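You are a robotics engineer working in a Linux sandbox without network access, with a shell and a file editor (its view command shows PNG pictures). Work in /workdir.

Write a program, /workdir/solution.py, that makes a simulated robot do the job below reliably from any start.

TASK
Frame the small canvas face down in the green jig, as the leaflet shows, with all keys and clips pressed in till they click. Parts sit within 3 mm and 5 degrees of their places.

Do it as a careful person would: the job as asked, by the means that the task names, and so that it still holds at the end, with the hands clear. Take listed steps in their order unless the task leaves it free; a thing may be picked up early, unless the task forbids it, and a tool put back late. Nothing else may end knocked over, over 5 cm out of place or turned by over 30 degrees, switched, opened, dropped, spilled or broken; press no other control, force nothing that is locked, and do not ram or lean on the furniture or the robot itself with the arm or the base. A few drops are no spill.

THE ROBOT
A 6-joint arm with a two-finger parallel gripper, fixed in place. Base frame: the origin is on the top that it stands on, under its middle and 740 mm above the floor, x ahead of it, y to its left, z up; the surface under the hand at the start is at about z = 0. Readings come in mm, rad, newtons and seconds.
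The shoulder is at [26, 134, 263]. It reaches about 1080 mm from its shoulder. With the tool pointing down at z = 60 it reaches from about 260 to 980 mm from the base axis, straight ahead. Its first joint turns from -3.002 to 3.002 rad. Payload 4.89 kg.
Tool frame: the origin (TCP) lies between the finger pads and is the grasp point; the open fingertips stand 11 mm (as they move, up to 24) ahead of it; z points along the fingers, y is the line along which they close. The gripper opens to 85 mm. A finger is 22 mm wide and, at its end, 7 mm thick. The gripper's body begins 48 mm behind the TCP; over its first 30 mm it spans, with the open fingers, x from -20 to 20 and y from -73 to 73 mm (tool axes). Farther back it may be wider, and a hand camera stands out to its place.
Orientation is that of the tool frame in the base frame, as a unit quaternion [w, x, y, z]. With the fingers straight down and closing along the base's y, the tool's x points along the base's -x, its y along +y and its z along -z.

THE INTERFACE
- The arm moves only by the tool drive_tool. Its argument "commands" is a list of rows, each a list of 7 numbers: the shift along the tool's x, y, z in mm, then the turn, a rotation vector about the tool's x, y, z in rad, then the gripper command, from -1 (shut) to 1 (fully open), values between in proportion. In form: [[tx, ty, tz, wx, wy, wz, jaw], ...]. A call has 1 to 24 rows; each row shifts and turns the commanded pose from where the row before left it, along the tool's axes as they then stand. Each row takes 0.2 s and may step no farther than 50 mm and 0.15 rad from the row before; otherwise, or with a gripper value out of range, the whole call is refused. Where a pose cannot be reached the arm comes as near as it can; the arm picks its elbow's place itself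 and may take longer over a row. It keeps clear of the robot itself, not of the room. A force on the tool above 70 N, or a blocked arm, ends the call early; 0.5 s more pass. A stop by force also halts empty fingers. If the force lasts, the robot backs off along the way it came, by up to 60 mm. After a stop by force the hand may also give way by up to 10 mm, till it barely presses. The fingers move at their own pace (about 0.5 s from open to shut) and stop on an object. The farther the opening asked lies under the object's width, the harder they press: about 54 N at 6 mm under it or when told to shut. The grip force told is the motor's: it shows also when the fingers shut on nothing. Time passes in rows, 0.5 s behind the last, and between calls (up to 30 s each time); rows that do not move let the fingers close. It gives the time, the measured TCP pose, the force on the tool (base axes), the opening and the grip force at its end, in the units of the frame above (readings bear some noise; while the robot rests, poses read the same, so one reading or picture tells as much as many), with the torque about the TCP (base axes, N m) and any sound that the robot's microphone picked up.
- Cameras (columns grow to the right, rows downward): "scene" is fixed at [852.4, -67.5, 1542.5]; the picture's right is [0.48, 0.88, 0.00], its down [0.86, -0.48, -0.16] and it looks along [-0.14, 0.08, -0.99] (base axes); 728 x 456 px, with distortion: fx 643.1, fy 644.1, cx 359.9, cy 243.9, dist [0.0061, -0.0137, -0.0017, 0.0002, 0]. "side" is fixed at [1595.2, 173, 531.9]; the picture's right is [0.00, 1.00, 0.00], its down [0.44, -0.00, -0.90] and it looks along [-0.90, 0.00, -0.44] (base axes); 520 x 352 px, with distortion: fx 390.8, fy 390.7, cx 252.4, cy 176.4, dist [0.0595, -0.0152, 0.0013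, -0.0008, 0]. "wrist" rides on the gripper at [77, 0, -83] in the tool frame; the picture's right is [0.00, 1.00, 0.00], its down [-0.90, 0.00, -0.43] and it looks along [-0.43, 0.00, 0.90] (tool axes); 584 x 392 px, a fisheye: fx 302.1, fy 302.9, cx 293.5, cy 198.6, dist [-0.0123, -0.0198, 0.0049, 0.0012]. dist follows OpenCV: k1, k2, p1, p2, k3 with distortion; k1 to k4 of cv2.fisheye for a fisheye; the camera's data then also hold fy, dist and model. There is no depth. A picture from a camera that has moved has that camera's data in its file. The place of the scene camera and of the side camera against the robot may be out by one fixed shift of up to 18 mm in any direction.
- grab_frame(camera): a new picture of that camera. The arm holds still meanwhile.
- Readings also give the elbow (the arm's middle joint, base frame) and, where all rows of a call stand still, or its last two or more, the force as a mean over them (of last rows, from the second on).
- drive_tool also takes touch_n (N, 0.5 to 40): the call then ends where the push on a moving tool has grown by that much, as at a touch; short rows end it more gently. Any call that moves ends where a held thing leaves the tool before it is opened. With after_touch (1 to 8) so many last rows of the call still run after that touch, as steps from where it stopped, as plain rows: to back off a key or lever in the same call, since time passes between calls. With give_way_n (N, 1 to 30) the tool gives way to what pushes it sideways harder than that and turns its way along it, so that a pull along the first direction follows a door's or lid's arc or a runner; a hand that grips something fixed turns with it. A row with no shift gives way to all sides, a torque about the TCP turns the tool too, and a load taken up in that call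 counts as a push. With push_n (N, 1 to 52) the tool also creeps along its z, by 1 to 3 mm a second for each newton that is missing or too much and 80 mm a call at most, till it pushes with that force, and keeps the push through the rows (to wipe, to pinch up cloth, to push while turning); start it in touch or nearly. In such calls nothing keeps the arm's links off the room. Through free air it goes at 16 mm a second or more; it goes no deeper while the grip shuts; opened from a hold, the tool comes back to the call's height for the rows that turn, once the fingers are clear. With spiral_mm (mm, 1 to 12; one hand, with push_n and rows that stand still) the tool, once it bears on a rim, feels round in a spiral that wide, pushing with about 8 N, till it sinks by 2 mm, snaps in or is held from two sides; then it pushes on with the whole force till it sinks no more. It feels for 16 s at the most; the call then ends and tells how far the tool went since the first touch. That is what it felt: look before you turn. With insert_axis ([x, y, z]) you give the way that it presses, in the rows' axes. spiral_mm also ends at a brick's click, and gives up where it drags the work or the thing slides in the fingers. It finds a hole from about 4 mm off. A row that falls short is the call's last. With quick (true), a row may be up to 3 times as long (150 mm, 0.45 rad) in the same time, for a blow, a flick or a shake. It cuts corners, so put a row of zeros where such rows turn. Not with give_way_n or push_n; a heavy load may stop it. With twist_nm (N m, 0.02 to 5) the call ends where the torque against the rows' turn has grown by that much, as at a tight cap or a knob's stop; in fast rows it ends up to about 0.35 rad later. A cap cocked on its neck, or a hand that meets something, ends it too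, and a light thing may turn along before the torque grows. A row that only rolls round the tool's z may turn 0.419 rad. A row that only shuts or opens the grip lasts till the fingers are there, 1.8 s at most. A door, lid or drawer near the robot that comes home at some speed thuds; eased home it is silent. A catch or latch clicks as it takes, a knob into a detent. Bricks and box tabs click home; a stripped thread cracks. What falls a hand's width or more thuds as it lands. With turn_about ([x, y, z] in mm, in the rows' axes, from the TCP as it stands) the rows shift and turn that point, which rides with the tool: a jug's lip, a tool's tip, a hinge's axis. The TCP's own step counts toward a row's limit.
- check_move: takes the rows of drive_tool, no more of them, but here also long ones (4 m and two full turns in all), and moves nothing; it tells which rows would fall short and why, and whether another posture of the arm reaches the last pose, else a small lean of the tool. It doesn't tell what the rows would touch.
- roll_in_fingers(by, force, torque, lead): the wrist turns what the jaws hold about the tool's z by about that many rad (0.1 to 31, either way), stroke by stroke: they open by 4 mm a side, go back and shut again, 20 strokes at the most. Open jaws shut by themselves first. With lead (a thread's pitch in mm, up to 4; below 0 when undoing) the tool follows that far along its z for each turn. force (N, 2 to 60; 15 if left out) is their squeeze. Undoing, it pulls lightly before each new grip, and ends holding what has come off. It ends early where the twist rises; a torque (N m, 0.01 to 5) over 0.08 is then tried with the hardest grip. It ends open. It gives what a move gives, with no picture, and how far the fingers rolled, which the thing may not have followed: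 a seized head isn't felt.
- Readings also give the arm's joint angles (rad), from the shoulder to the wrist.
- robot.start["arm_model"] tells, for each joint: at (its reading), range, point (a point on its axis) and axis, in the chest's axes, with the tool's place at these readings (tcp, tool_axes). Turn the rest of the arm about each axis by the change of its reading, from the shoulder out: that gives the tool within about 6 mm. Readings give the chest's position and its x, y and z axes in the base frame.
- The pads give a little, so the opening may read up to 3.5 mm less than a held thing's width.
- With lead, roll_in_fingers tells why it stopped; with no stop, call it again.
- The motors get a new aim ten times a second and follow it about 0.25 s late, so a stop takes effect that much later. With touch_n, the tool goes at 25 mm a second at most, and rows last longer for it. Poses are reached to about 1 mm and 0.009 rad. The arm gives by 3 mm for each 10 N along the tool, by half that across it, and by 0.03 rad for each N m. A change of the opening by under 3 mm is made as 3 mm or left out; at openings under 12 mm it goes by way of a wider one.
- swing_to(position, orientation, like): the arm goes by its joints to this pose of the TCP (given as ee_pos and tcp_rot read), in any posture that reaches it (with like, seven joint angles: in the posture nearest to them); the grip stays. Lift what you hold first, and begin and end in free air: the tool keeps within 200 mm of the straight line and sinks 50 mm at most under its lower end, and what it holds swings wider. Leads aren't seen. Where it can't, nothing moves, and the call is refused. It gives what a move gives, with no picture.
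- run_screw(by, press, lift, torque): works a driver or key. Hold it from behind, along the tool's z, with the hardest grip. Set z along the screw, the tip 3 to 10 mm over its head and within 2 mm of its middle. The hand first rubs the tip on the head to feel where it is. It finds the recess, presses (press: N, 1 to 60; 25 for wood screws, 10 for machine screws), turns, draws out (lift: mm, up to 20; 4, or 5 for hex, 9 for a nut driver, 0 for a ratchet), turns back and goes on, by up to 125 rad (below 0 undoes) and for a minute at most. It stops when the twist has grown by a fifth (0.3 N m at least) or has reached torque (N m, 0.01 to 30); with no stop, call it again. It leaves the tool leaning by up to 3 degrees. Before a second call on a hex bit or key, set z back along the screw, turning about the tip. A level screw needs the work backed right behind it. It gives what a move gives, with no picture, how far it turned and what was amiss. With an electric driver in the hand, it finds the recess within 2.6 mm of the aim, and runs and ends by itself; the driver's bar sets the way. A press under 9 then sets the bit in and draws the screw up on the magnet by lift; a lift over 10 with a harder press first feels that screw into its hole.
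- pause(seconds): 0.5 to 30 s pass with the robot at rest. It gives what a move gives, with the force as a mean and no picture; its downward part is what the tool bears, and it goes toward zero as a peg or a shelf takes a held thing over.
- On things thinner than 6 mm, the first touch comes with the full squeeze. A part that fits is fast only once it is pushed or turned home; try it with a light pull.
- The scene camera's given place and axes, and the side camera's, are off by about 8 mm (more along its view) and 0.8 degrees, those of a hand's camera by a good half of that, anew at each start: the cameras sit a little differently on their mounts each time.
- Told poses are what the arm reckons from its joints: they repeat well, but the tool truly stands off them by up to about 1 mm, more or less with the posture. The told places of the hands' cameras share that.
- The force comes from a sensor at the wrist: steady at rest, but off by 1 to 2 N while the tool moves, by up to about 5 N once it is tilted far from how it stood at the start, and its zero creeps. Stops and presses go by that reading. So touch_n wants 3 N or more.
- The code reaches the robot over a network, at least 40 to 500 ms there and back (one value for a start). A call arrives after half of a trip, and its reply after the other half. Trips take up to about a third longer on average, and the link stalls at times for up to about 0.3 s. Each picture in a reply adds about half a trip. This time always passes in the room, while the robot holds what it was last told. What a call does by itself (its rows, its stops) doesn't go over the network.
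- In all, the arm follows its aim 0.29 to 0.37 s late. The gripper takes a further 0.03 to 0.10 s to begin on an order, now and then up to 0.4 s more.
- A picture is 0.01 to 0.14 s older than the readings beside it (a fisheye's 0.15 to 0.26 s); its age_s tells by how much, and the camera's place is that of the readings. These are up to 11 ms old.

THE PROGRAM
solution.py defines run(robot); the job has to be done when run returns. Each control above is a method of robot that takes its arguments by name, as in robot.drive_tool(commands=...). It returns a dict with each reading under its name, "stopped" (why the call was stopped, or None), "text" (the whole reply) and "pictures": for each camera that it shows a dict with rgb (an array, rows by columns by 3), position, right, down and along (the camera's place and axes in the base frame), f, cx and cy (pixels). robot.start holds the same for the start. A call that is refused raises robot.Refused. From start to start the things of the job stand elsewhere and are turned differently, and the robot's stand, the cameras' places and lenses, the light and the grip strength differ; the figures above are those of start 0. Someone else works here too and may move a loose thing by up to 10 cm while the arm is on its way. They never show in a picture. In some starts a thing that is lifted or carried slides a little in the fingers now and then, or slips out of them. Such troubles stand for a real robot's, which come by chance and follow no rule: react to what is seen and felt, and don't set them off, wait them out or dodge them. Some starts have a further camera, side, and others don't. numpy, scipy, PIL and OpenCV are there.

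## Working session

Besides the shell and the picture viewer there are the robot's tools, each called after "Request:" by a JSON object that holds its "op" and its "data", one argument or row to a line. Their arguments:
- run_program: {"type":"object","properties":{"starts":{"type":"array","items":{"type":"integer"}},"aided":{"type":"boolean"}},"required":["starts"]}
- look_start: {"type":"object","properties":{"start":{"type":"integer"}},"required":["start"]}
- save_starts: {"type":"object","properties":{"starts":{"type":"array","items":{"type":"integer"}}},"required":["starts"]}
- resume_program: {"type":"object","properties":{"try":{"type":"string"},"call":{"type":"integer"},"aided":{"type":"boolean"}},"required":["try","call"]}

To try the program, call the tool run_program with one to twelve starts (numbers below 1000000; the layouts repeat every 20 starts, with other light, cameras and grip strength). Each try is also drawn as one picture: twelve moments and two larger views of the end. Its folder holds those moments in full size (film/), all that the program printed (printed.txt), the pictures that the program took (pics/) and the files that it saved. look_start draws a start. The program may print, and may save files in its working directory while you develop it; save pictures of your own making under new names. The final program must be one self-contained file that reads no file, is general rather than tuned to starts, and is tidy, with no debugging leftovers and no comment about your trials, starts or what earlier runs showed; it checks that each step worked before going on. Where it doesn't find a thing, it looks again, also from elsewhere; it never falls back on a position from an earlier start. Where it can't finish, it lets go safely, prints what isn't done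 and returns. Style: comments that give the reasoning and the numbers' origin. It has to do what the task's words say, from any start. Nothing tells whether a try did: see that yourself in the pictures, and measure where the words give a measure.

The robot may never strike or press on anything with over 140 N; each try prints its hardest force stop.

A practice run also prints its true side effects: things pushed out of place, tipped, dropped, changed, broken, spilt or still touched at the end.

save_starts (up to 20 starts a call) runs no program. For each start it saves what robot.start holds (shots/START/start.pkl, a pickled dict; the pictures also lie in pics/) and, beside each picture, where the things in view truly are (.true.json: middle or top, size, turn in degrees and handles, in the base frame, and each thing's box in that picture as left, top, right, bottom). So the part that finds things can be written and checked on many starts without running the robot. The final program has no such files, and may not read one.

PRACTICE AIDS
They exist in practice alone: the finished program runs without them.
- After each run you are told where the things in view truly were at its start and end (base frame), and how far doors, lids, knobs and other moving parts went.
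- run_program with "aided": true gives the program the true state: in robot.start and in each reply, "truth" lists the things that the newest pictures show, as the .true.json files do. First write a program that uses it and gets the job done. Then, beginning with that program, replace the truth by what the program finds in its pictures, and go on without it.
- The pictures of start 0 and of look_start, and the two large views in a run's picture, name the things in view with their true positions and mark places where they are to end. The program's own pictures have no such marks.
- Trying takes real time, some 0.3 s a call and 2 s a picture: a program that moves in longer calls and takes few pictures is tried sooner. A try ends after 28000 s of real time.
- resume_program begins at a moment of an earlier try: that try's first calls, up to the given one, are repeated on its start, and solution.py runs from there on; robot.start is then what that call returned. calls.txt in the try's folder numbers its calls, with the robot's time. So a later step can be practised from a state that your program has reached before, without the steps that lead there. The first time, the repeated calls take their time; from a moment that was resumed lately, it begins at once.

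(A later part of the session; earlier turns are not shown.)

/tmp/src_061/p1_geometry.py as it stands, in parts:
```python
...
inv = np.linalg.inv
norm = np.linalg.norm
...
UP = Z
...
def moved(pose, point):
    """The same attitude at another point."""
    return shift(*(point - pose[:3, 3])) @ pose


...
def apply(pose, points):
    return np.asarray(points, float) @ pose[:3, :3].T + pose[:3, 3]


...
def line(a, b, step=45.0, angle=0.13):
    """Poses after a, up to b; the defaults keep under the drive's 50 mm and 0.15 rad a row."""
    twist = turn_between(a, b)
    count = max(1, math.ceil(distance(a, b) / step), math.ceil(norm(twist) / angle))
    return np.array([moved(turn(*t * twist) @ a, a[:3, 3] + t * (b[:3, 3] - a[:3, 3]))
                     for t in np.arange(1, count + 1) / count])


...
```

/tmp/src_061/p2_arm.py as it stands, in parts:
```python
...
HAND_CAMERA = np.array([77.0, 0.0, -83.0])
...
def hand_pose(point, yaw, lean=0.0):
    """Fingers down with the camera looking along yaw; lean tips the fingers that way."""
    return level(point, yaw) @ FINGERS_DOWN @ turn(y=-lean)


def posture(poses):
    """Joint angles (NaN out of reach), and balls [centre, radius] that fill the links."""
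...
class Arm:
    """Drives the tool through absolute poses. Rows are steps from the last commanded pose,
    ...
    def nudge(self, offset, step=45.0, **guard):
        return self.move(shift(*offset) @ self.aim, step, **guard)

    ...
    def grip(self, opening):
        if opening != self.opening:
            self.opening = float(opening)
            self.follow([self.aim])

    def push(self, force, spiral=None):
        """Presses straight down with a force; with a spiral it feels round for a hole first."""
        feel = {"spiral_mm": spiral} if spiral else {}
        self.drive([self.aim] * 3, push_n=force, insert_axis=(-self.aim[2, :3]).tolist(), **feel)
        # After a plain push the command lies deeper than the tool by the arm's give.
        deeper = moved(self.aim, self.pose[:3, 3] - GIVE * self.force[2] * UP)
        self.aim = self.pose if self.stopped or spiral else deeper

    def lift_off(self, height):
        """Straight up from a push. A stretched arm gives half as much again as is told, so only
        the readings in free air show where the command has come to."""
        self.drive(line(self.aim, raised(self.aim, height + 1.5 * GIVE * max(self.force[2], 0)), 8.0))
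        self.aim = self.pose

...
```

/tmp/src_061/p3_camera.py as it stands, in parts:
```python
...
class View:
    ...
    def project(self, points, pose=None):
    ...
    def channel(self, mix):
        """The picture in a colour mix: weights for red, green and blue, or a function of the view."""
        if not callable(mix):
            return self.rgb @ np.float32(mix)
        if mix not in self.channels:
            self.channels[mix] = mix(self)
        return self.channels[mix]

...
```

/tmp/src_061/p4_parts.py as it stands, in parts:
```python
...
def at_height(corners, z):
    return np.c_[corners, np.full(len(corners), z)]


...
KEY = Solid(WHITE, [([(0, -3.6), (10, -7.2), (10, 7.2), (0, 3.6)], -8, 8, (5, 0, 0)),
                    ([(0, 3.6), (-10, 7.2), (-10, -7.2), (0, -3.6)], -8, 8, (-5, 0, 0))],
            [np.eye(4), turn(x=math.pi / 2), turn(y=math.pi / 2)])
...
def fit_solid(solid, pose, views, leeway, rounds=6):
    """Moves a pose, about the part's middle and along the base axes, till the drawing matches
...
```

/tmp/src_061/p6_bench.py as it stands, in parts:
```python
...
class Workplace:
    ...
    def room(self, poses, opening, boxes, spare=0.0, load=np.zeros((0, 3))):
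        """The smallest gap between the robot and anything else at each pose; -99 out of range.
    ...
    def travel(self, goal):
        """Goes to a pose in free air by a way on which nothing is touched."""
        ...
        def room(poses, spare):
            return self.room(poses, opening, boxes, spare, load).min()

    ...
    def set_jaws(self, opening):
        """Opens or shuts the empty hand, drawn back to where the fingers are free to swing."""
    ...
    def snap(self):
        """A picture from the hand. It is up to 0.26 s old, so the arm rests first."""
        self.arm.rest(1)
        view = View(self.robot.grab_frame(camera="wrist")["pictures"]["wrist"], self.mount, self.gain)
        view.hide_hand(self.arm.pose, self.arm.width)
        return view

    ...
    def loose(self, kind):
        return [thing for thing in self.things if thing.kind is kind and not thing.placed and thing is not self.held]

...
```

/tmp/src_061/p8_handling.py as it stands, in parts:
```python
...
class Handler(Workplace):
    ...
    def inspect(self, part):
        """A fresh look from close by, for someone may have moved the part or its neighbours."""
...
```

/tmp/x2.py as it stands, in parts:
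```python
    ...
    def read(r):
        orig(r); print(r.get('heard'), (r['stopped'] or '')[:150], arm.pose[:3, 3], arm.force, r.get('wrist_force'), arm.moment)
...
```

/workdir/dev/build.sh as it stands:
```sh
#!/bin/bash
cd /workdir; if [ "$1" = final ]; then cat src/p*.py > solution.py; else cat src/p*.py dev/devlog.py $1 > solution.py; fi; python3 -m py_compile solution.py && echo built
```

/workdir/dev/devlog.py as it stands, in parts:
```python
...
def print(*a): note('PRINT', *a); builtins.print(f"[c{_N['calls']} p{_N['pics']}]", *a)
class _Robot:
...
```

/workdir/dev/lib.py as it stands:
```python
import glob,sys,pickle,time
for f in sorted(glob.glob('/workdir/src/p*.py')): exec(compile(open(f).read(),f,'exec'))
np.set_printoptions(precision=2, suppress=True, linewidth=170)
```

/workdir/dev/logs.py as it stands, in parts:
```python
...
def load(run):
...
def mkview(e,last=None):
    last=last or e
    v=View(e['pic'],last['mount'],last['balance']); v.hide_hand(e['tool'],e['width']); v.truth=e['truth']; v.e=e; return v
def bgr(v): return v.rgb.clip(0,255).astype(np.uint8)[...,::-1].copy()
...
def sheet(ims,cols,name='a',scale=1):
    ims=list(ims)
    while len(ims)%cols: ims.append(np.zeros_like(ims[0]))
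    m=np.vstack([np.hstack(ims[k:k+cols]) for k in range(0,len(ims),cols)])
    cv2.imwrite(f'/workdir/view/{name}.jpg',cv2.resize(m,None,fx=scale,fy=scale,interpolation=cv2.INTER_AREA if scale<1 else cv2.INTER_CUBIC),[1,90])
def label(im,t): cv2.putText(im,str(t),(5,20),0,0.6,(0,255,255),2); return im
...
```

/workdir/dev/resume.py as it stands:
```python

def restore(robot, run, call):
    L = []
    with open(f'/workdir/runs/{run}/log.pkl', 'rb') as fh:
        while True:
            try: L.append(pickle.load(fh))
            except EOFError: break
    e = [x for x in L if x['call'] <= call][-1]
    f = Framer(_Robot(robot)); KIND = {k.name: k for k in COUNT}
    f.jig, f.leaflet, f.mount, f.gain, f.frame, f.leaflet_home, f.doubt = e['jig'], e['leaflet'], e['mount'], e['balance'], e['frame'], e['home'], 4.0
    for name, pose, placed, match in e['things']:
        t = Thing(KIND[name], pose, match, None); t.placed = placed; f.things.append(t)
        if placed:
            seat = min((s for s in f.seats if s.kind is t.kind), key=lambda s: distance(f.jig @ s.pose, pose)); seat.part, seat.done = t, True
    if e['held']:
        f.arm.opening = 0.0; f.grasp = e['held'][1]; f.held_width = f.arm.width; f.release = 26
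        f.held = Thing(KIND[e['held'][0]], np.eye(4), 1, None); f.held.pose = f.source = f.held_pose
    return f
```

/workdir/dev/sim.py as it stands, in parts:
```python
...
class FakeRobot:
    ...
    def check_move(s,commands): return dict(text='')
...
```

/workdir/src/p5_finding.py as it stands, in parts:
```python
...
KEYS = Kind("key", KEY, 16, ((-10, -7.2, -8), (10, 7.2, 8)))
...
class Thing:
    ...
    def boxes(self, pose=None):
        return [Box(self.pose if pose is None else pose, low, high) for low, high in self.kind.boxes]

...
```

Request:
{"op": "resume_program", "data": {
  "try": "056_start103",
  "call": 547,
  "aided": true
}}

```text
start 103: the program crashed; ended at 873 s after 84 calls; force stops 0; side effects: frame key3 is still touched; picture: runs/064_start103/film.png
truly, at the start (base frame, mm): long frame moulding middle [409.0, -15.0, 12.0], turned 137.0 degrees; short frame moulding middle [318.0, -176.0, 12.0], turned 132.0 degrees; long frame moulding middle [323.0, -67.0, 12.0], turned -49.0 degrees; short frame moulding middle [231.0, -244.0, 12.0], turned -58.0 degrees; small canvas middle [865.0, 347.0, 9.0], turned 44.0 degrees; dovetail key middle [492.0, 309.0, 8.0], turned 71.0 degrees; canvas clip middle [455.0, 497.0, 7.0], turned 23.0 degrees; dovetail key middle [551.0, 406.0, 8.0], turned -131.0 degrees; canvas clip middle [796.0, 489.0, 7.0], turned -42.0 degrees; dovetail key middle [684.0, 315.0, 8.0], turned 42.0 degrees; canvas clip middle [612.0, 654.0, 7.0], turned 99.0 degrees; dovetail key middle [837.0, 634.0, 8.0], turned -113.0 degrees; canvas clip middle [927.0, 541.0, 7.0], turned -34.0 degrees; leaflet middle [297.0, 334.0, 133.0], turned 48.0 degrees
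truly, at the end (base frame, mm): long frame moulding middle [488.0, 220.0, 24.0], turned -135.0 degrees; short frame moulding middle [657.0, 241.0, 24.0], turned 135.0 degrees; long frame moulding middle [636.0, 71.0, 24.0], turned 45.0 degrees; short frame moulding middle [467.0, 50.0, 24.0], turned -45.0 degrees; small canvas middle [865.0, 347.0, 9.0], turned 44.0 degrees; dovetail key middle [736.0, 166.0, 28.0], turned 46.0 degrees; canvas clip middle [662.0, 385.0, 7.0], turned -173.0 degrees; dovetail key middle [584.0, 319.0, 28.0], turned 135.0 degrees; canvas clip middle [796.0, 489.0, 7.0], turned -42.0 degrees; dovetail key middle [541.0, -29.0, 28.0], turned -45.0 degrees; canvas clip middle [612.0, 654.0, 7.0], turned 99.0 degrees; dovetail key middle [604.0, 556.0, 9.0], turned 90.0 degrees; canvas clip middle [927.0, 541.0, 7.0], turned -34.0 degrees; clip holder middle [693.0, 523.0, 8.0], turned 45.0 degrees; leaflet middle [335.0, 404.0, 133.0], turned 39.0 degrees
[c4 p1] [[  0.71  -0.7    0.   604.18]
 [  0.7    0.71   0.   557.37]
 [  0.     0.     1.     8.  ]
 [  0.     0.     0.     1.  ]]
[c15 p1] -1.00 z 40.7 40.7 w 16.3 F [ 1.04 -0.95  0.4 ]
[c22 p1] -0.65 z 40.8 40.8 w 16.3 F [ 0.84 -1.    0.33]
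[c29 p1] -0.30 z 40.7 40.7 w 16.3 F [ 0.56 -0.44  0.34]
[c36 p1] 0.05 z 40.8 40.8 w 16.3 F [ 0.71 -0.64  0.1 ]
[c43 p1] 0.40 z 39.5 39.3 w 16.3 F [ 0.74 -0.26 -0.03]
[c50 p1] 0.75 z 39.5 39.5 w 16.3 F [ 0.41 -0.76  0.23]
[c57 p1] 1.10 z 39.0 39.1 w 16.3 F [ 0.86 -0.27  0.35]
[c64 p1] 1.45 z 38.3 38.9 w 16.3 F [ 1.01 -0.3   1.71]
[c71 p1] 1.80 z 38.9 39.0 w 16.3 F [ 0.53 -0.6   0.64]
[c78 p1] 2.15 z 38.0 38.8 w 16.3 F [ 0.74 -0.6   2.16]
Traceback (most recent call last):
  File "solution.py", line 2543, in run
    arm.grip(17); w = arm.width; F = arm.force; z2 = arm.pose[2, 3]
    ~~~~~~~~^^^^
  File "solution.py", line 328, in grip
    self.follow([self.aim])
    ~~~~~~~~~~~^^^^^^^^^^^^
  File "solution.py", line 298, in follow
    raise Failed(self.stopped.split(".")[0] or "the arm fell short")
<run_path>.Failed: stopped in row 1: the held thing left the tool; the commanded pose is now the measured one
```

```bash
cd /workdir; cat src/p3*; cat > /tmp/x3.py <<'E'

exec(open('/workdir/dev/resume.py').read())
def run(robot):
    f = restore(robot, '056_start103', 547); arm = f.arm
    key = min(f.loose(KEYS), key=lambda t: norm(t.point - [605, 556, 8]))
    f.inspect(key); print(key.pose.round(2))
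    f.set_jaws(85)
    x, y = key.pose[:3, 0], key.pose[:3, 1]
    for dist, lean, t in ((115, 0.0, x), (100, 0.3, x), (100, 0.3, y), (100, 0.3, -x), (100, 0.3, -y), (90, 0.7, x), (90, 0.7, y), (75, 0.75, -x), (75, 0.75, -y), (60, 0.75, -y), (60, 0.75, x)):
        # camera looks along t; the hand leans so that the camera comes down
        for off in (0.45, 0.2, 0.0, -0.2, -0.4):
            pose = hand_pose((0, 0, 0), math.atan2(t[1], t[0]), lean)
            sight = np.array([-math.sin(off), 0, math.cos(off)])
            pose = moved(pose, key.point + 8 * UP - pose[:3, :3] @ (HAND_CAMERA + dist * sight))
            if f.room([pose], 85, f.boxes(), 4)[0] > 0:
                try:
                    f.travel(pose); v = f.snap(); print(dist, lean, off, (key.point - v.pose[:3, 3]).round())
                    break
                except Failed as e: print(e)
        else: print('no', dist, lean)
E
dev/build.sh /tmp/x3.py
```

```text
# ----------------------------------------------------------------------------------------
# Pictures
# ----------------------------------------------------------------------------------------

def wiggle(x):
    """A small change of pose: three shifts, then three turns."""
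    return shift(*x[:3]) @ turn(*x[3:6])


class View:
    """One picture with its camera. `mount` corrects the told place of the camera."""

    def __init__(self, picture, mount=np.eye(4), gain=1.0):
        self.rgb = picture["rgb"].astype(np.float32) * np.float32(gain)
        self.overexposed = picture["rgb"].max(2) >= 245
        self.told = np.eye(4)
        self.told[:3] = np.column_stack([picture[k] for k in ("right", "down", "along", "position")])
        self.pose = self.told @ mount
        self.focal = np.array([picture["f"], picture.get("fy", picture["f"])])
        self.middle = np.array([picture["cx"], picture["cy"]])
        self.bend = picture.get("dist", np.zeros(5))
        self.fisheye = picture.get("model") == "fisheye"
        rows, columns = np.indices(self.rgb.shape[:2])
        # The fisheye's picture fades to black a little over 1 rad from its axis.
        self.usable = (np.hypot(columns - self.middle[0], rows - self.middle[1])
                       < 1.02 * self.focal[0]).astype(np.uint8)
        self.usable[:3] = self.usable[-3:] = self.usable[:, :3] = self.usable[:, -3:] = 0
        self.field = self.usable  # what the hand leaves in view
        self.channels = {}

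    def project(self, points, pose=None):
        pose = self.pose if pose is None else pose
        p = (points - pose[:3, 3]) @ pose[:3, :3]
        off, k = np.hypot(p[..., 0], p[..., 1]) + 1e-9, self.bend
        angle = np.minimum(np.arctan2(off, p[..., 2]), 1.4)
        if self.fisheye:
            a = angle * angle
            radius = angle * (1 + a * (k[0] + a * (k[1] + a * (k[2] + a * k[3]))))
        else:
            radius = np.tan(angle)  # the fixed camera only gives first guesses
        return self.middle + self.focal * p[..., :2] * (radius / off)[..., None]

    def scale(self, point):
        """Pixels to the mm at a point."""
        return self.focal[0] / norm(point - self.pose[:3, 3])

    def hide(self, points, margin=3):
        hull = cv2.convexHull(self.project(points).round().astype(np.int32))
        cv2.fillConvexPoly(self.usable, hull, 0)
        cv2.polylines(self.usable, [hull], True, 0, 2 * margin + 1)

    def hide_sheet(self, box):
        """Piece by piece, as the lens bends a long edge."""
        count = np.ceil(box.half / 35).astype(int)
        for piece in lattice(*map(range, count)):
            corners = (2 * (piece + lattice([0, 1], [0, 1], [0, 1])) / count - 1) * box.half
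            self.hide(apply(box.pose, corners), 1)

    def hide_hand(self, tool, opening):
        fingers = finger_points(opening)
        for side in (-1, 1):
            self.hide(apply(tool, fingers[side * fingers[:, 1] > 0]))
            linkage = lattice([-18, 18], side * np.array([opening / 2 + 3, opening / 2 + 32]),
                              [finger_reach(opening) - 37, -60])
            self.hide(apply(tool, linkage))
        self.hide(apply(tool, lattice([-20, 20], [-60, 60], [-48, -60])))
        self.field = self.usable.copy()

    def shows(self, pixels):
        column, row = np.moveaxis(pixels.round().astype(int), -1, 0)
        return self.usable[row.clip(0, len(self.usable) - 1), column.clip(0, self.usable.shape[1] - 1)] > 0

    def channel(self, mix):
        """The picture in a colour mix: weights for red, green and blue, or a function of the view."""
        if not callable(mix):
            return self.rgb @ np.float32(mix)
        if mix not in self.channels:
            self.channels[mix] = mix(self)
        return self.channels[mix]

    def from_above(self, image, points):
        """The image as it lies on a grid of points, and where that is in view."""
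        pixels = self.project(points).astype(np.float32)
        return cv2.remap(image, pixels[..., 0], pixels[..., 1], cv2.INTER_LINEAR), self.shows(pixels)


def ground_grid(pose, size, cell):
    """Points of a grid round a pose; columns run along its x, rows along its y."""
    x, y = (np.arange(-round(s / 2 / cell), round(s / 2 / cell) + 1) * cell for s in size)
    return apply(pose, np.dstack([*np.meshgrid(x, y), np.zeros((len(y), len(x)))]))


class Outline:
    """Edges of a thing's flat faces, as points with their outward directions. The face is
    the brighter side of each edge in the colour mix. `holes` are dark within, and single
    `lines` have the face on their left. With `pale_sides` an edge does not show where the
    side below it is in view."""

    def __init__(self, mix, faces, holes=(), lines=(), spacing=8.0, pale_sides=False):
        self.mix, self.faces, self.holes, self.pale_sides = mix, faces, holes, pale_sides
        edges = [(a, b, UP) for a, b in np.array(lines, float)]
        for corners, sign in [(f, 1) for f in faces] + [(h, -1) for h in holes]:
            following = np.roll(corners, -1, 0)
            edges += [(a, b, sign * np.cross(corners, following).sum(0)) for a, b in zip(corners, following)]
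        points, outward = [], []
        for a, b, normal in edges:
            count = max(1, round(norm(b - a) / min(spacing, max(2.5, norm(b - a) / 4))))
            out = np.cross(b - a, normal)
            points += [a + (b - a) * t for t in np.linspace(0, 1, count + 2)[1:-1]]
            outward += [out / norm(out)] * count
        self.points, self.outward = np.array(points), np.array(outward)


def find_edges(view, image, points, outward, along, reach):
    """For points on a model's edges: the picture's edges within `reach` mm of them.
    Returns the places, the edges' normals, and which points were seen and found."""
    pixels = view.project(points)
    tangent = view.project(points + 0.5 * along) - pixels
    normal = tangent[:, ::-1] * [1, -1] / norm(tangent, axis=1, keepdims=True)
    stride = np.sum(normal * (view.project(points + outward) - pixels), 1)
    normal *= np.sign(stride)[:, None]
    span = np.clip(np.abs(stride) * reach, 1.5, 30.0)
    steps = np.arange(-math.ceil(span.max()) - 2, math.ceil(span.max()) + 2.1, 0.5)
    probes = pixels[:, None] + normal[:, None] * steps[:, None]
    profile = map_coordinates(image, [probes[..., 1], probes[..., 0]], order=1, mode="nearest")
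    drop = profile[:, :-4] - profile[:, 4:]  # over 2 pixels
    steps = steps[2:-2]
    peak = (drop >= np.roll(drop, 1, 1)) & (drop > np.roll(drop, -1, 1)) & (np.abs(steps) <= span[:, None])
    best = np.argmax(peak * drop * (1 - 0.4 * (steps / span[:, None]) ** 2).clip(0), 1).clip(1, len(steps) - 2)
    index = np.arange(len(points))
    before, top, after = (drop[index, best + k] for k in (-1, 0, 1))
    offset = steps[best] + 0.25 * (before - after) / np.minimum(before - 2 * top + after, -1e-6)
    seen = view.shows(pixels)
    places = pixels + normal * offset.clip(-31, 31)[:, None]
    # An edge must drop by a sixth of the bright side, which grain and wood figure do not.
    found = seen & peak[index, best] & (top > 0.16 * profile[index, best] + 3) & view.shows(places)
    return places, normal, seen, found


def fit_outline(outline, pose, views, leeway, reaches=(6, 3, 1.5, 1.5), mount_leeway=None):
    """Moves a pose till the outline lies on the edges in the views. `leeway` is how far each
    of its six freedoms is expected to be off; `mount_leeway` frees the camera's mount too.
    Returns the pose, the share of the visible edge points that agree, and the mount's change."""
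    spread = np.r_[leeway, np.zeros(6) if mount_leeway is None else mount_leeway]
    free = np.flatnonzero(spread)
    images = [cv2.GaussianBlur(view.channel(outline.mix), (0, 0), 0.7) for view in views]
    x, share = np.zeros(12), 0.0
    for reach in reaches:
        now, mount = pose @ wiggle(x), wiggle(x[6:])
        points, outward = apply(now, outline.points), outline.outward @ now[:3, :3].T
        edges = []
        for view, image in zip(views, images):
            kept, view.pose = view.pose, view.pose @ mount
            places, normal, seen, found = find_edges(view, image, points, outward, np.cross(now[:3, 2], outward), reach)
            if outline.pale_sides:
                seen &= np.sum((view.pose[:3, 3] - points) * outward, 1) < 0
            edges.append((places, normal, seen, found & seen))
            view.pose = kept

        def misses(x):
            points, mount = apply(pose @ wiggle(x), outline.points), wiggle(x[6:])
            return np.concatenate([np.sum((view.project(points[found], view.pose @ mount) - places[found])
                                          * normal[found], 1)
                                   for view, (places, normal, _, found) in zip(views, edges)])

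        miss = misses(x)
        if len(miss) < 8:
            return pose, 0.0, np.eye(4)
        slopes = np.column_stack([(misses(x + 0.01 * spread[k] * np.eye(12)[k]) - miss) / 0.01 for k in free])
        step = np.zeros(len(free))
        for width in np.geomspace(max(0.5, reach), 0.4, 8):  # outliers lose weight bit by bit
            weight = 4 / (1 + ((miss + slopes @ step) / width) ** 2) / (1 + width ** 2)
            step = -np.linalg.solve(slopes.T * weight @ slopes + np.eye(len(free)),
                                    slopes.T * weight @ miss + x[free] / spread[free])
        x[free] += step * spread[free]
        share = np.sum(np.abs(misses(x)) < 1.2) / sum(seen.sum() for _, _, seen, _ in edges)
    return pose @ wiggle(x), share, wiggle(x[6:])


built
```

Request:
{"op": "resume_program", "data": {
  "try": "056_start103",
  "call": 547,
  "aided": true
}}

```text
start 103: the program ran to its end; ended at 830 s after 30 calls; force stops 0; side effects: none; picture: runs/065_start103/film.png
truly, at the start (base frame, mm): long frame moulding middle [409.0, -15.0, 12.0], turned 137.0 degrees; short frame moulding middle [318.0, -176.0, 12.0], turned 132.0 degrees; long frame moulding middle [323.0, -67.0, 12.0], turned -49.0 degrees; short frame moulding middle [231.0, -244.0, 12.0], turned -58.0 degrees; small canvas middle [865.0, 347.0, 9.0], turned 44.0 degrees; dovetail key middle [492.0, 309.0, 8.0], turned 71.0 degrees; canvas clip middle [455.0, 497.0, 7.0], turned 23.0 degrees; dovetail key middle [551.0, 406.0, 8.0], turned -131.0 degrees; canvas clip middle [796.0, 489.0, 7.0], turned -42.0 degrees; dovetail key middle [684.0, 315.0, 8.0], turned 42.0 degrees; canvas clip middle [612.0, 654.0, 7.0], turned 99.0 degrees; dovetail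 key middle [837.0, 634.0, 8.0], turned -113.0 degrees; canvas clip middle [927.0, 541.0, 7.0], turned -34.0 degrees; leaflet middle [297.0, 334.0, 133.0], turned 48.0 degrees
truly, at the end (base frame, mm): long frame moulding middle [488.0, 220.0, 24.0], turned -135.0 degrees; short frame moulding middle [657.0, 241.0, 24.0], turned 135.0 degrees; long frame moulding middle [636.0, 71.0, 24.0], turned 45.0 degrees; short frame moulding middle [467.0, 50.0, 24.0], turned -45.0 degrees; small canvas middle [865.0, 347.0, 9.0], turned 44.0 degrees; dovetail key middle [736.0, 166.0, 28.0], turned 46.0 degrees; canvas clip middle [662.0, 385.0, 7.0], turned -173.0 degrees; dovetail key middle [584.0, 319.0, 28.0], turned 135.0 degrees; canvas clip middle [796.0, 489.0, 7.0], turned -42.0 degrees; dovetail key middle [541.0, -29.0, 28.0], turned -45.0 degrees; canvas clip middle [662.0, 641.0, 7.0], turned -5.0 degrees; dovetail key middle [605.0, 556.0, 8.0], turned 90.0 degrees; canvas clip middle [927.0, 541.0, 7.0], turned -34.0 degrees; clip holder middle [693.0, 523.0, 8.0], turned 45.0 degrees; leaflet middle [335.0, 404.0, 133.0], turned 39.0 degrees
[c4 p1] [[  0.71  -0.71   0.   604.2 ]
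 [  0.71   0.71   0.   557.36]
 [  0.     0.     1.     8.  ]
 [  0.     0.     0.     1.  ]]
[c9 p2] 115 0.0 0.45 [  34.   33. -110.]
[c13 p3] 100 0.3 0.2 [ 33.  31. -95.]
[c17 p4] 100 0.3 0.45 [-46.  47. -80.]
[c17 p4] no 100 0.3
[c22 p5] 100 0.3 0.2 [ 31. -32. -95.]
[c26 p6] 90 0.7 -0.2 [ 29.  28. -87.]
[c30 p7] 90 0.7 0.45 [-55.  56. -45.]
[c30 p7] no 75 0.75
[c30 p7] no 75 0.75
[c30 p7] no 60 0.75
[c30 p7] no 60 0.75
```

```bash
cd /workdir; export OMP_NUM_THREADS=1; cat > /tmp/k2.py <<'E'
exec(open('/workdir/dev/logs.py').read().split("if __name__")[0])
ims=[]
L=load('065_start103')
P=np.array([604.2,557.4,8])
for i,e in enumerate(L):
    v=mkview(e); p=v.project(P); d=norm(P-v.pose[:3,3]); r=int(18*302/d)
    im=cv2.getRectSubPix(bgr(v),(2*r,2*r),tuple(float(x) for x in p))
    ims.append(label(cv2.resize(im,(400,400),interpolation=cv2.INTER_CUBIC),f"{i} {d:.0f}"))
sheet(ims,4,'a')
E
python3 /tmp/k2.py
```

```text
(no output)
```

View /workdir/view/a.jpg

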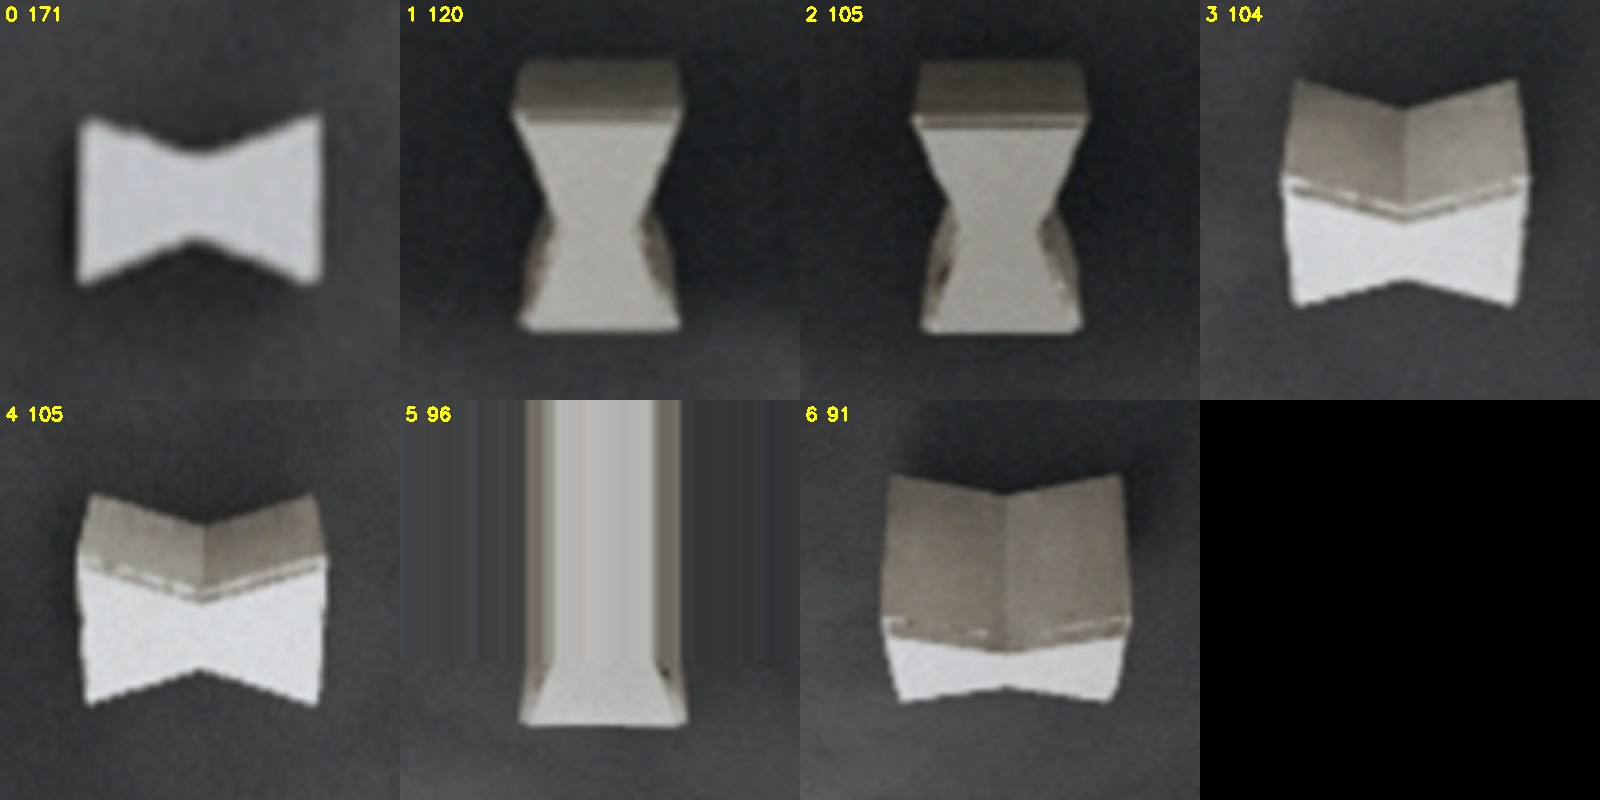

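```bash
cd /workdir; export OMP_NUM_THREADS=1; cat dev/lib.py | head -20; cat > /tmp/k3.py <<'E'
exec(open('/workdir/dev/logs.py').read().split("if __name__")[0])
import glob
out=[]
for d in sorted(glob.glob('/workdir/runs/0[456]*/log.pkl')):
    run=d.split('/')[-2]
    if run[:3]<'048' or run[:3] in('063','064'): continue
    try: L=load(run)
    except Exception as ex: continue
    for i,e in enumerate(L):
        if not (e['by'].startswith('take') or 'size_up' in e['by'] or run[:3]=='065'): continue
        keys=[t for t in e['things'] if t[0]=='key' and not t[2] and norm(t[1][:3,3]-e['tool'][:3,3])<(70 if e['by'].startswith('take') else 150)]
        if not keys: continue
        t=min(keys,key=lambda t:norm(t[1][:3,3]-e['tool'][:3,3]))
        v=mkview(e); pose,m=fit_solid(KEY,t[1],[v],(1.5,1.5,0,0,0,0.1),3)
        if m<0.8: continue
        out.append((run,i,e,pose,m))
pickle.dump(out,open('/tmp/keys.pkl','wb')); print(len(out))
E
python3 /tmp/k3.py
```

```text
import glob,sys,pickle,time
for f in sorted(glob.glob('/workdir/src/p*.py')): exec(compile(open(f).read(),f,'exec'))
np.set_printoptions(precision=2, suppress=True, linewidth=170)
291
```

```bash
cd /workdir; export OMP_NUM_THREADS=1; cat > /tmp/k4.py <<'E'
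exec(open('/workdir/dev/logs.py').read().split("if __name__")[0])
K=pickle.load(open('/tmp/keys.pkl','rb'))
T=np.arange(-5,7.01,0.1)
def profile(v,pose):
    eye=apply(inv(pose),v.pose[:3,3]); end=np.sign(eye[2])
    if abs(eye[1])>abs(eye[0]):
        s=np.r_[np.arange(-8,-0.9,0.5),np.arange(1,8.1,0.5)]; edge=np.c_[s,np.sign(eye[1])*(3.6+0.36*abs(s))]
    else:
        s=np.arange(-5,5.1,0.4); edge=np.c_[0*s+10*np.sign(eye[0]),s]
    P=np.array([at_height(edge,end*(8-t)) for t in T])
    px=v.project(apply(pose,P))
    I=map_coordinates(v.channel((.3,.4,.3)),[px[...,1],px[...,0]],order=3).mean(1)
    to=eye-[*edge.mean(0),8*end]
    th=math.degrees(math.acos(abs(to[2])/norm(to)))
    return I,th,norm(to)
rows=[]
for run,i,e,pose,m in K:
    v=mkview(e); I,th,d=profile(v,pose)
    E=I[(T>-4.5)&(T<-2.5)].mean(); S=I[(T>4)&(T<6)].mean(); p=(I-S)/(E-S)
    k=np.argmax((p<0.5)&(T>-2.5)); t0=T[k]
    f=max(np.interp(t0+a,T,p)+np.interp(t0-a,T,p)-1 for a in (1.4,1.7))
    rows.append((run,i,th,d,E,S,t0,f,abs(pose[2,2]),p))
rows.sort(key=lambda r:-r[7])
for r in rows[:25]: print(r[0],r[1],*[f'{x:.2f}' for x in r[2:9]])
for lo,hi in((0,28),(28,40),(40,55),(55,90)):
    f=np.array([r[7] for r in rows if lo<=r[2]<hi]); print(lo,hi,len(f),np.percentile(f,[0,10,50,90,97]) if len(f) else '')
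pickle.dump(rows,open('/tmp/rows.pkl','wb'))
E
python3 /tmp/k4.py
```

```text
065_start103 4 24.03 95.00 203.67 127.53 -2.40 0.78 1.00
050_start75 59 70.32 127.97 129.05 67.78 0.30 0.70 1.00
065_start103 2 21.48 93.25 143.00 59.34 -2.30 0.67 1.00
055_start95 52 69.83 123.54 143.56 71.82 0.20 0.58 1.00
060_start187 43 55.29 128.27 149.05 98.42 0.30 0.50 1.00
065_start103 3 39.14 93.32 210.10 131.76 -1.20 0.47 1.00
065_start103 1 19.79 108.05 156.15 69.74 -1.80 0.41 1.00
065_start103 6 62.49 80.62 188.26 114.59 -0.30 0.39 1.00
056_start103 56 33.69 132.52 116.05 190.65 -0.50 0.38 0.00
050_start82 57 73.37 153.07 88.54 168.69 -2.40 0.36 0.00
050_start79 49 33.90 134.43 108.32 148.43 -0.60 0.33 0.00
050_start74 43 42.19 135.36 176.22 156.71 1.20 0.31 1.00
056_start103 58 29.99 135.40 194.80 117.04 -1.60 0.26 1.00
055_start84 60 31.81 141.48 162.70 103.00 -1.30 0.24 1.00
048_start63 51 56.41 130.54 138.36 78.60 0.20 0.24 1.00
055_start84 58 32.18 139.74 59.81 173.49 -0.90 0.21 0.00
050_start79 51 29.50 136.68 131.34 58.56 -1.30 0.20 1.00
060_start147 36 30.62 133.74 169.72 127.96 -0.00 0.15 1.00
050_start73 37 30.04 133.51 187.53 96.79 -0.00 0.15 1.00
055_start95 39 28.60 135.09 148.04 59.79 0.30 0.13 1.00
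055_start92 34 33.95 134.22 159.46 106.62 -0.00 0.12 1.00
056_start103 37 30.67 134.72 180.14 133.05 -0.00 0.12 1.00
060_start187 45 30.66 140.33 183.52 118.03 0.10 0.12 1.00
050_start82 53 28.47 139.87 187.15 145.87 0.60 0.12 1.00
056_start97 60 55.33 137.02 158.25 92.00 0.20 0.11 1.00
0 28 46 [nan nan nan nan nan]
28 40 212 [-0.05  0.    0.03  0.08  0.18]
40 55 13 [0.01 0.01 0.04 0.09 0.23]
55 90 20 [-0.1  -0.01  0.03  0.5   0.63]/tmp/k4.py:19: RuntimeWarning: invalid value encountered in divide
  E=I[(T>-4.5)&(T<-2.5)].mean(); S=I[(T>4)&(T<6)].mean(); p=(I-S)/(E-S)
```

```bash
cd /workdir; export OMP_NUM_THREADS=1; cat > /tmp/k5.py <<'E'
exec(open('/workdir/dev/logs.py').read().split("if __name__")[0])
K={(k[0],k[1]):k for k in pickle.load(open('/tmp/keys.pkl','rb'))}
rows=[r for r in pickle.load(open('/tmp/rows.pkl','rb')) if np.isfinite(r[7])]
rows.sort(key=lambda r:-r[7])
T=np.arange(-5,7.01,0.1)
ims=[]
for r in rows[:21]:
    _,_,e,pose,m=K[r[0],r[1]]; v=mkview(e); P=pose[:3,3]; p=v.project(P); d=norm(P-v.pose[:3,3]); rr=int(18*302/d)
    im=cv2.resize(cv2.getRectSubPix(bgr(v),(2*rr,2*rr),tuple(float(x) for x in p)),(220,220),interpolation=cv2.INTER_CUBIC)
    g=np.full((140,220,3),255,np.uint8)
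    for y in (0,1): cv2.line(g,(0,int(115-90*y)),(220,int(115-90*y)),(200,200,200))
    cv2.polylines(g,[np.c_[(T+5)*18,115-90*r[9]].astype(np.int32)],False,(0,0,200),1)
    ims.append(np.vstack([label(im,f"{r[0][-3:]} {r[1]} {r[2]:.0f}"),g]))
sheet(ims,7,'a')
E
python3 /tmp/k5.py
```

```text
(no output)
```

View /workdir/view/a.jpg

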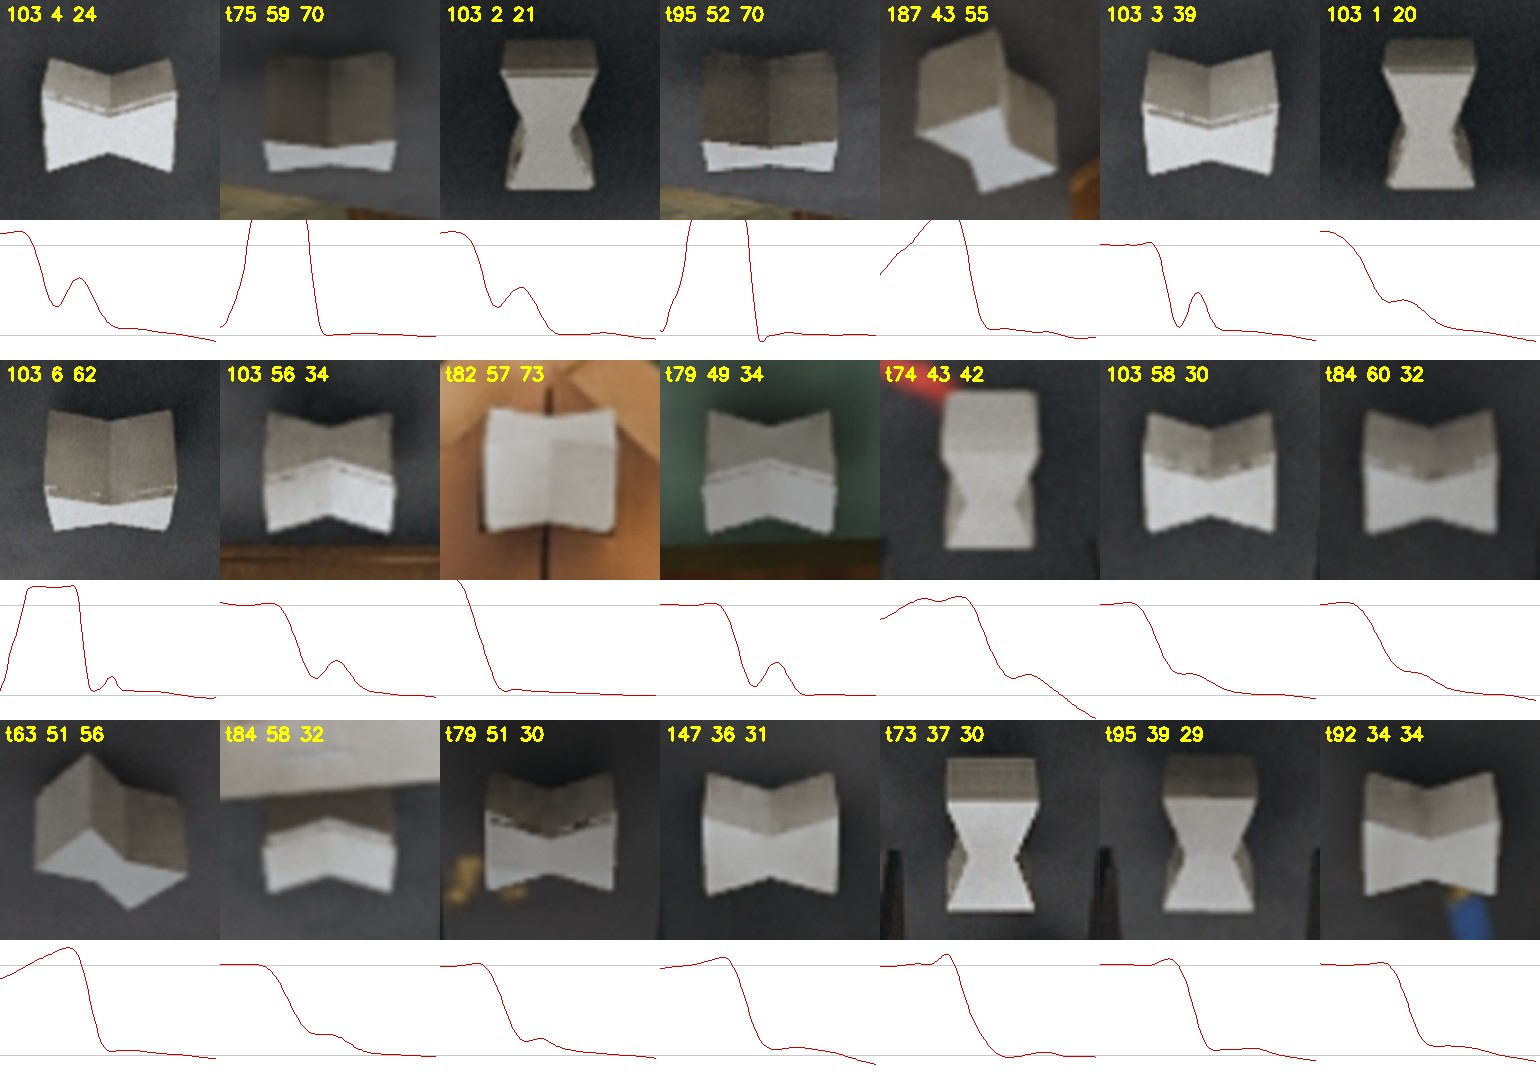

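```bash
cd /workdir; export OMP_NUM_THREADS=1; n=$(head -584 runs/061_start136/calls.txt | grep -c grab_frame); echo $n; ls runs/061_start136/pics | grep wrist | grep png | sed -n "$((n-3)),$((n+3))p"; grep -n -B6 -A3 "= False" runs/048_start67/trace.txt | sed -E 's/ +/ /g' | cut -c1-150 | tail -24; grep -c snap runs/048_start67/trace.txt; cat runs/061_start136/printed.txt; cat src/p5* | sed -n '/^class Thing/,/^def /p' | head -70
```

```text
62
548_wrist.png
552_wrist.png
557_wrist.png
561_wrist.png
566_wrist.png
593_wrist.png
597_wrist.png
203- 752 1155 p75 > stopped in row 7: the force on the tool changed by as much as was asked; th [344.2 264.8 72.2] [ 0.1 -0.4 -0.1]
204- 753 1157 p75 > stopped in row 6: the force on the tool changed by as much as was asked; th [344. 264.7 72.1] [-0.4 -0.4 -0.6]
205- 754 1161 p75 > snap stopped in row 3: it sank and bears again, or is held from two sides; the c [344.4 264.8 63.3] [-0.5 -0.8 -0.7]
206- 754 1161 p75 = True [-134.7 -0.2 36. ]/0.1 F [-1.21 -0.58 2.74] M [ 0.12 -0.11 0.02] w 14.0
207- 760 1167 p76 tab 88.0 [1.21 0.36] []
208- 760 1167 p76 press 
209: 773 1187 p76 = False -0.400 F [-0.7 -0.3 -1.1] M [ 0.04 -0.12 -0.03] w 0.0
210- 773 1187 p76 shift_leaflet 
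211- 778 1193 p77 fit find_leaflet 0.96 [4.4 1. 1.3 0.2 1.4 0.6]
212- 778 1193 p77 slide_leaflet 
8
trying again: stopped in row 12: the held thing left the tool; the commanded pose is now the measured one
trying again: a key was not where it had been
trying again: a key was not where it had been
trying again: stopped in row 6: the held thing left the tool; the commanded pose is now the measured one
trying again: stopped in row 7: the held thing left the tool; the commanded pose is now the measured one
the canvas is framed
class Thing:
    def __init__(self, kind, pose, match, view):
        self.kind, self.pose, self.match, self.view = kind, pose, match, view
        self.placed = False
        self.sure = False  # seen whole and from above
        self.hanging = False  # a clip on a ledge, found by its edges
        self.failures = 0
        self.best = match  # of all looks so far; splashes of paint stay under 0.85
        self.doubts = 0  # how often a close look has not borne it out

    @property
    def credit(self):
        return self.best - 0.1 * self.doubts

    def seen(self, pose, match):
        self.pose, self.match, self.best = pose, match, max(self.best, match)
        if match > 0.88:
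            self.doubts = 0

    @property
    def point(self):
        return apply(self.pose, self.kind.middle)

    def boxes(self, pose=None):
        return [Box(self.pose if pose is None else pose, low, high) for low, high in self.kind.boxes]

    def points(self, pose=None):
        return np.vstack([box.points(8 if self.kind.small else 24) for box in self.boxes(pose)])


def on_bench(jig, points, margin=0.0):
```

```bash
cd /workdir; python3 - <<'E'
import cv2,numpy as np
ims=[cv2.imread(f'runs/061_start136/pics/{n}_wrist.png') for n in (561,566,593,597)]
a=np.vstack([np.hstack(ims[:2]),np.hstack(ims[2:])])
cv2.imwrite('view/a.jpg',cv2.resize(a,None,fx=1.3,fy=1.3,interpolation=cv2.INTER_CUBIC))
E
sed -n 535,566p runs/061_start136/calls.txt | tr '\n' ';'
```

```text
535 751.3 s drive_tool;536 753.2 s drive_tool;537 754.3 s drive_tool;538 755.6 s drive_tool;539 755.9 s check_move;540 758.2 s drive_tool;541 759.1 s drive_tool;542 759.2 s grab_frame;543 761.2 s check_move;544 763.7 s drive_tool;545 764.6 s drive_tool;546 764.7 s grab_frame;547 765.7 s drive_tool;548 767.6 s drive_tool;549 768.8 s drive_tool;550 769.7 s drive_tool;551 770.8 s drive_tool;552 770.9 s check_move;553 774.2 s drive_tool;554 777.3 s drive_tool;555 778.2 s drive_tool;556 778.3 s grab_frame;557 779.5 s drive_tool;558 780.4 s drive_tool;559 781.3 s drive_tool;560 782.3 s drive_tool;561 783.2 s drive_tool;562 785.6 s drive_tool;563 787.6 s drive_tool;564 791.5 s drive_tool;565 793.4 s drive_tool;566 794.7 s drive_tool;
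```

View /workdir/view/a.jpg

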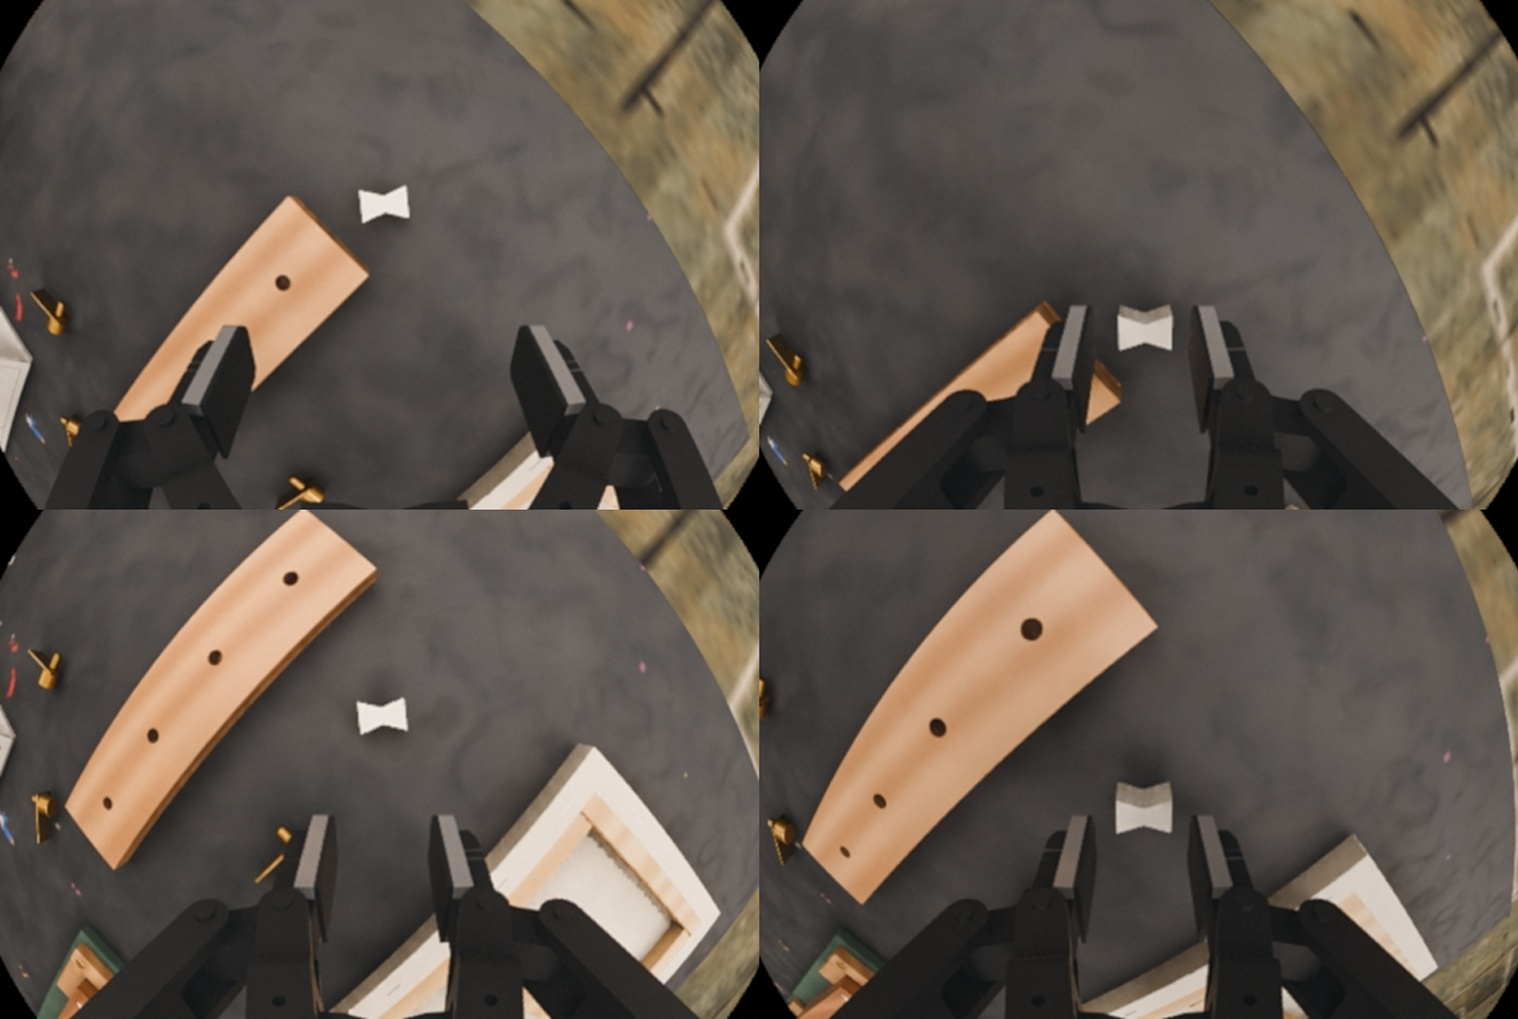

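```bash
cd /workdir; cat > /tmp/x2.py <<'E'

def run(robot):
    arm = Arm(_Robot(robot)); arm.opening = 0.0
    print(arm.pose.round(2), posture(arm.pose[None])[0])
    o = robot.grab_frame(camera='wrist'); print(list(o), [t for t in o['truth'] if 'key' in t['name'] or 'mould' in t['name']])
    print(list(robot.check_move(commands=[[0, 0, -1, 0, 0, 0, -1]])))
    orig = arm.read
    def read(r):
        orig(r); print(r.get('heard'), (r['stopped'] or '')[:50], arm.pose[:3, 3], arm.force)
    arm.read = read
    for _ in range(3):
        arm.nudge((60 - arm.pose[2, 3]) * UP, 2.5, touch_n=4)
        for force in (8, 14, 20, 27):
            if not arm.clicks: arm.push(force)
        arm.lift_off(10)
        if arm.clicks: break
    arm.grip(85); arm.nudge(60 * UP); robot.grab_frame(camera='wrist')
E
dev/build.sh /tmp/x2.py
```

```text
built
```

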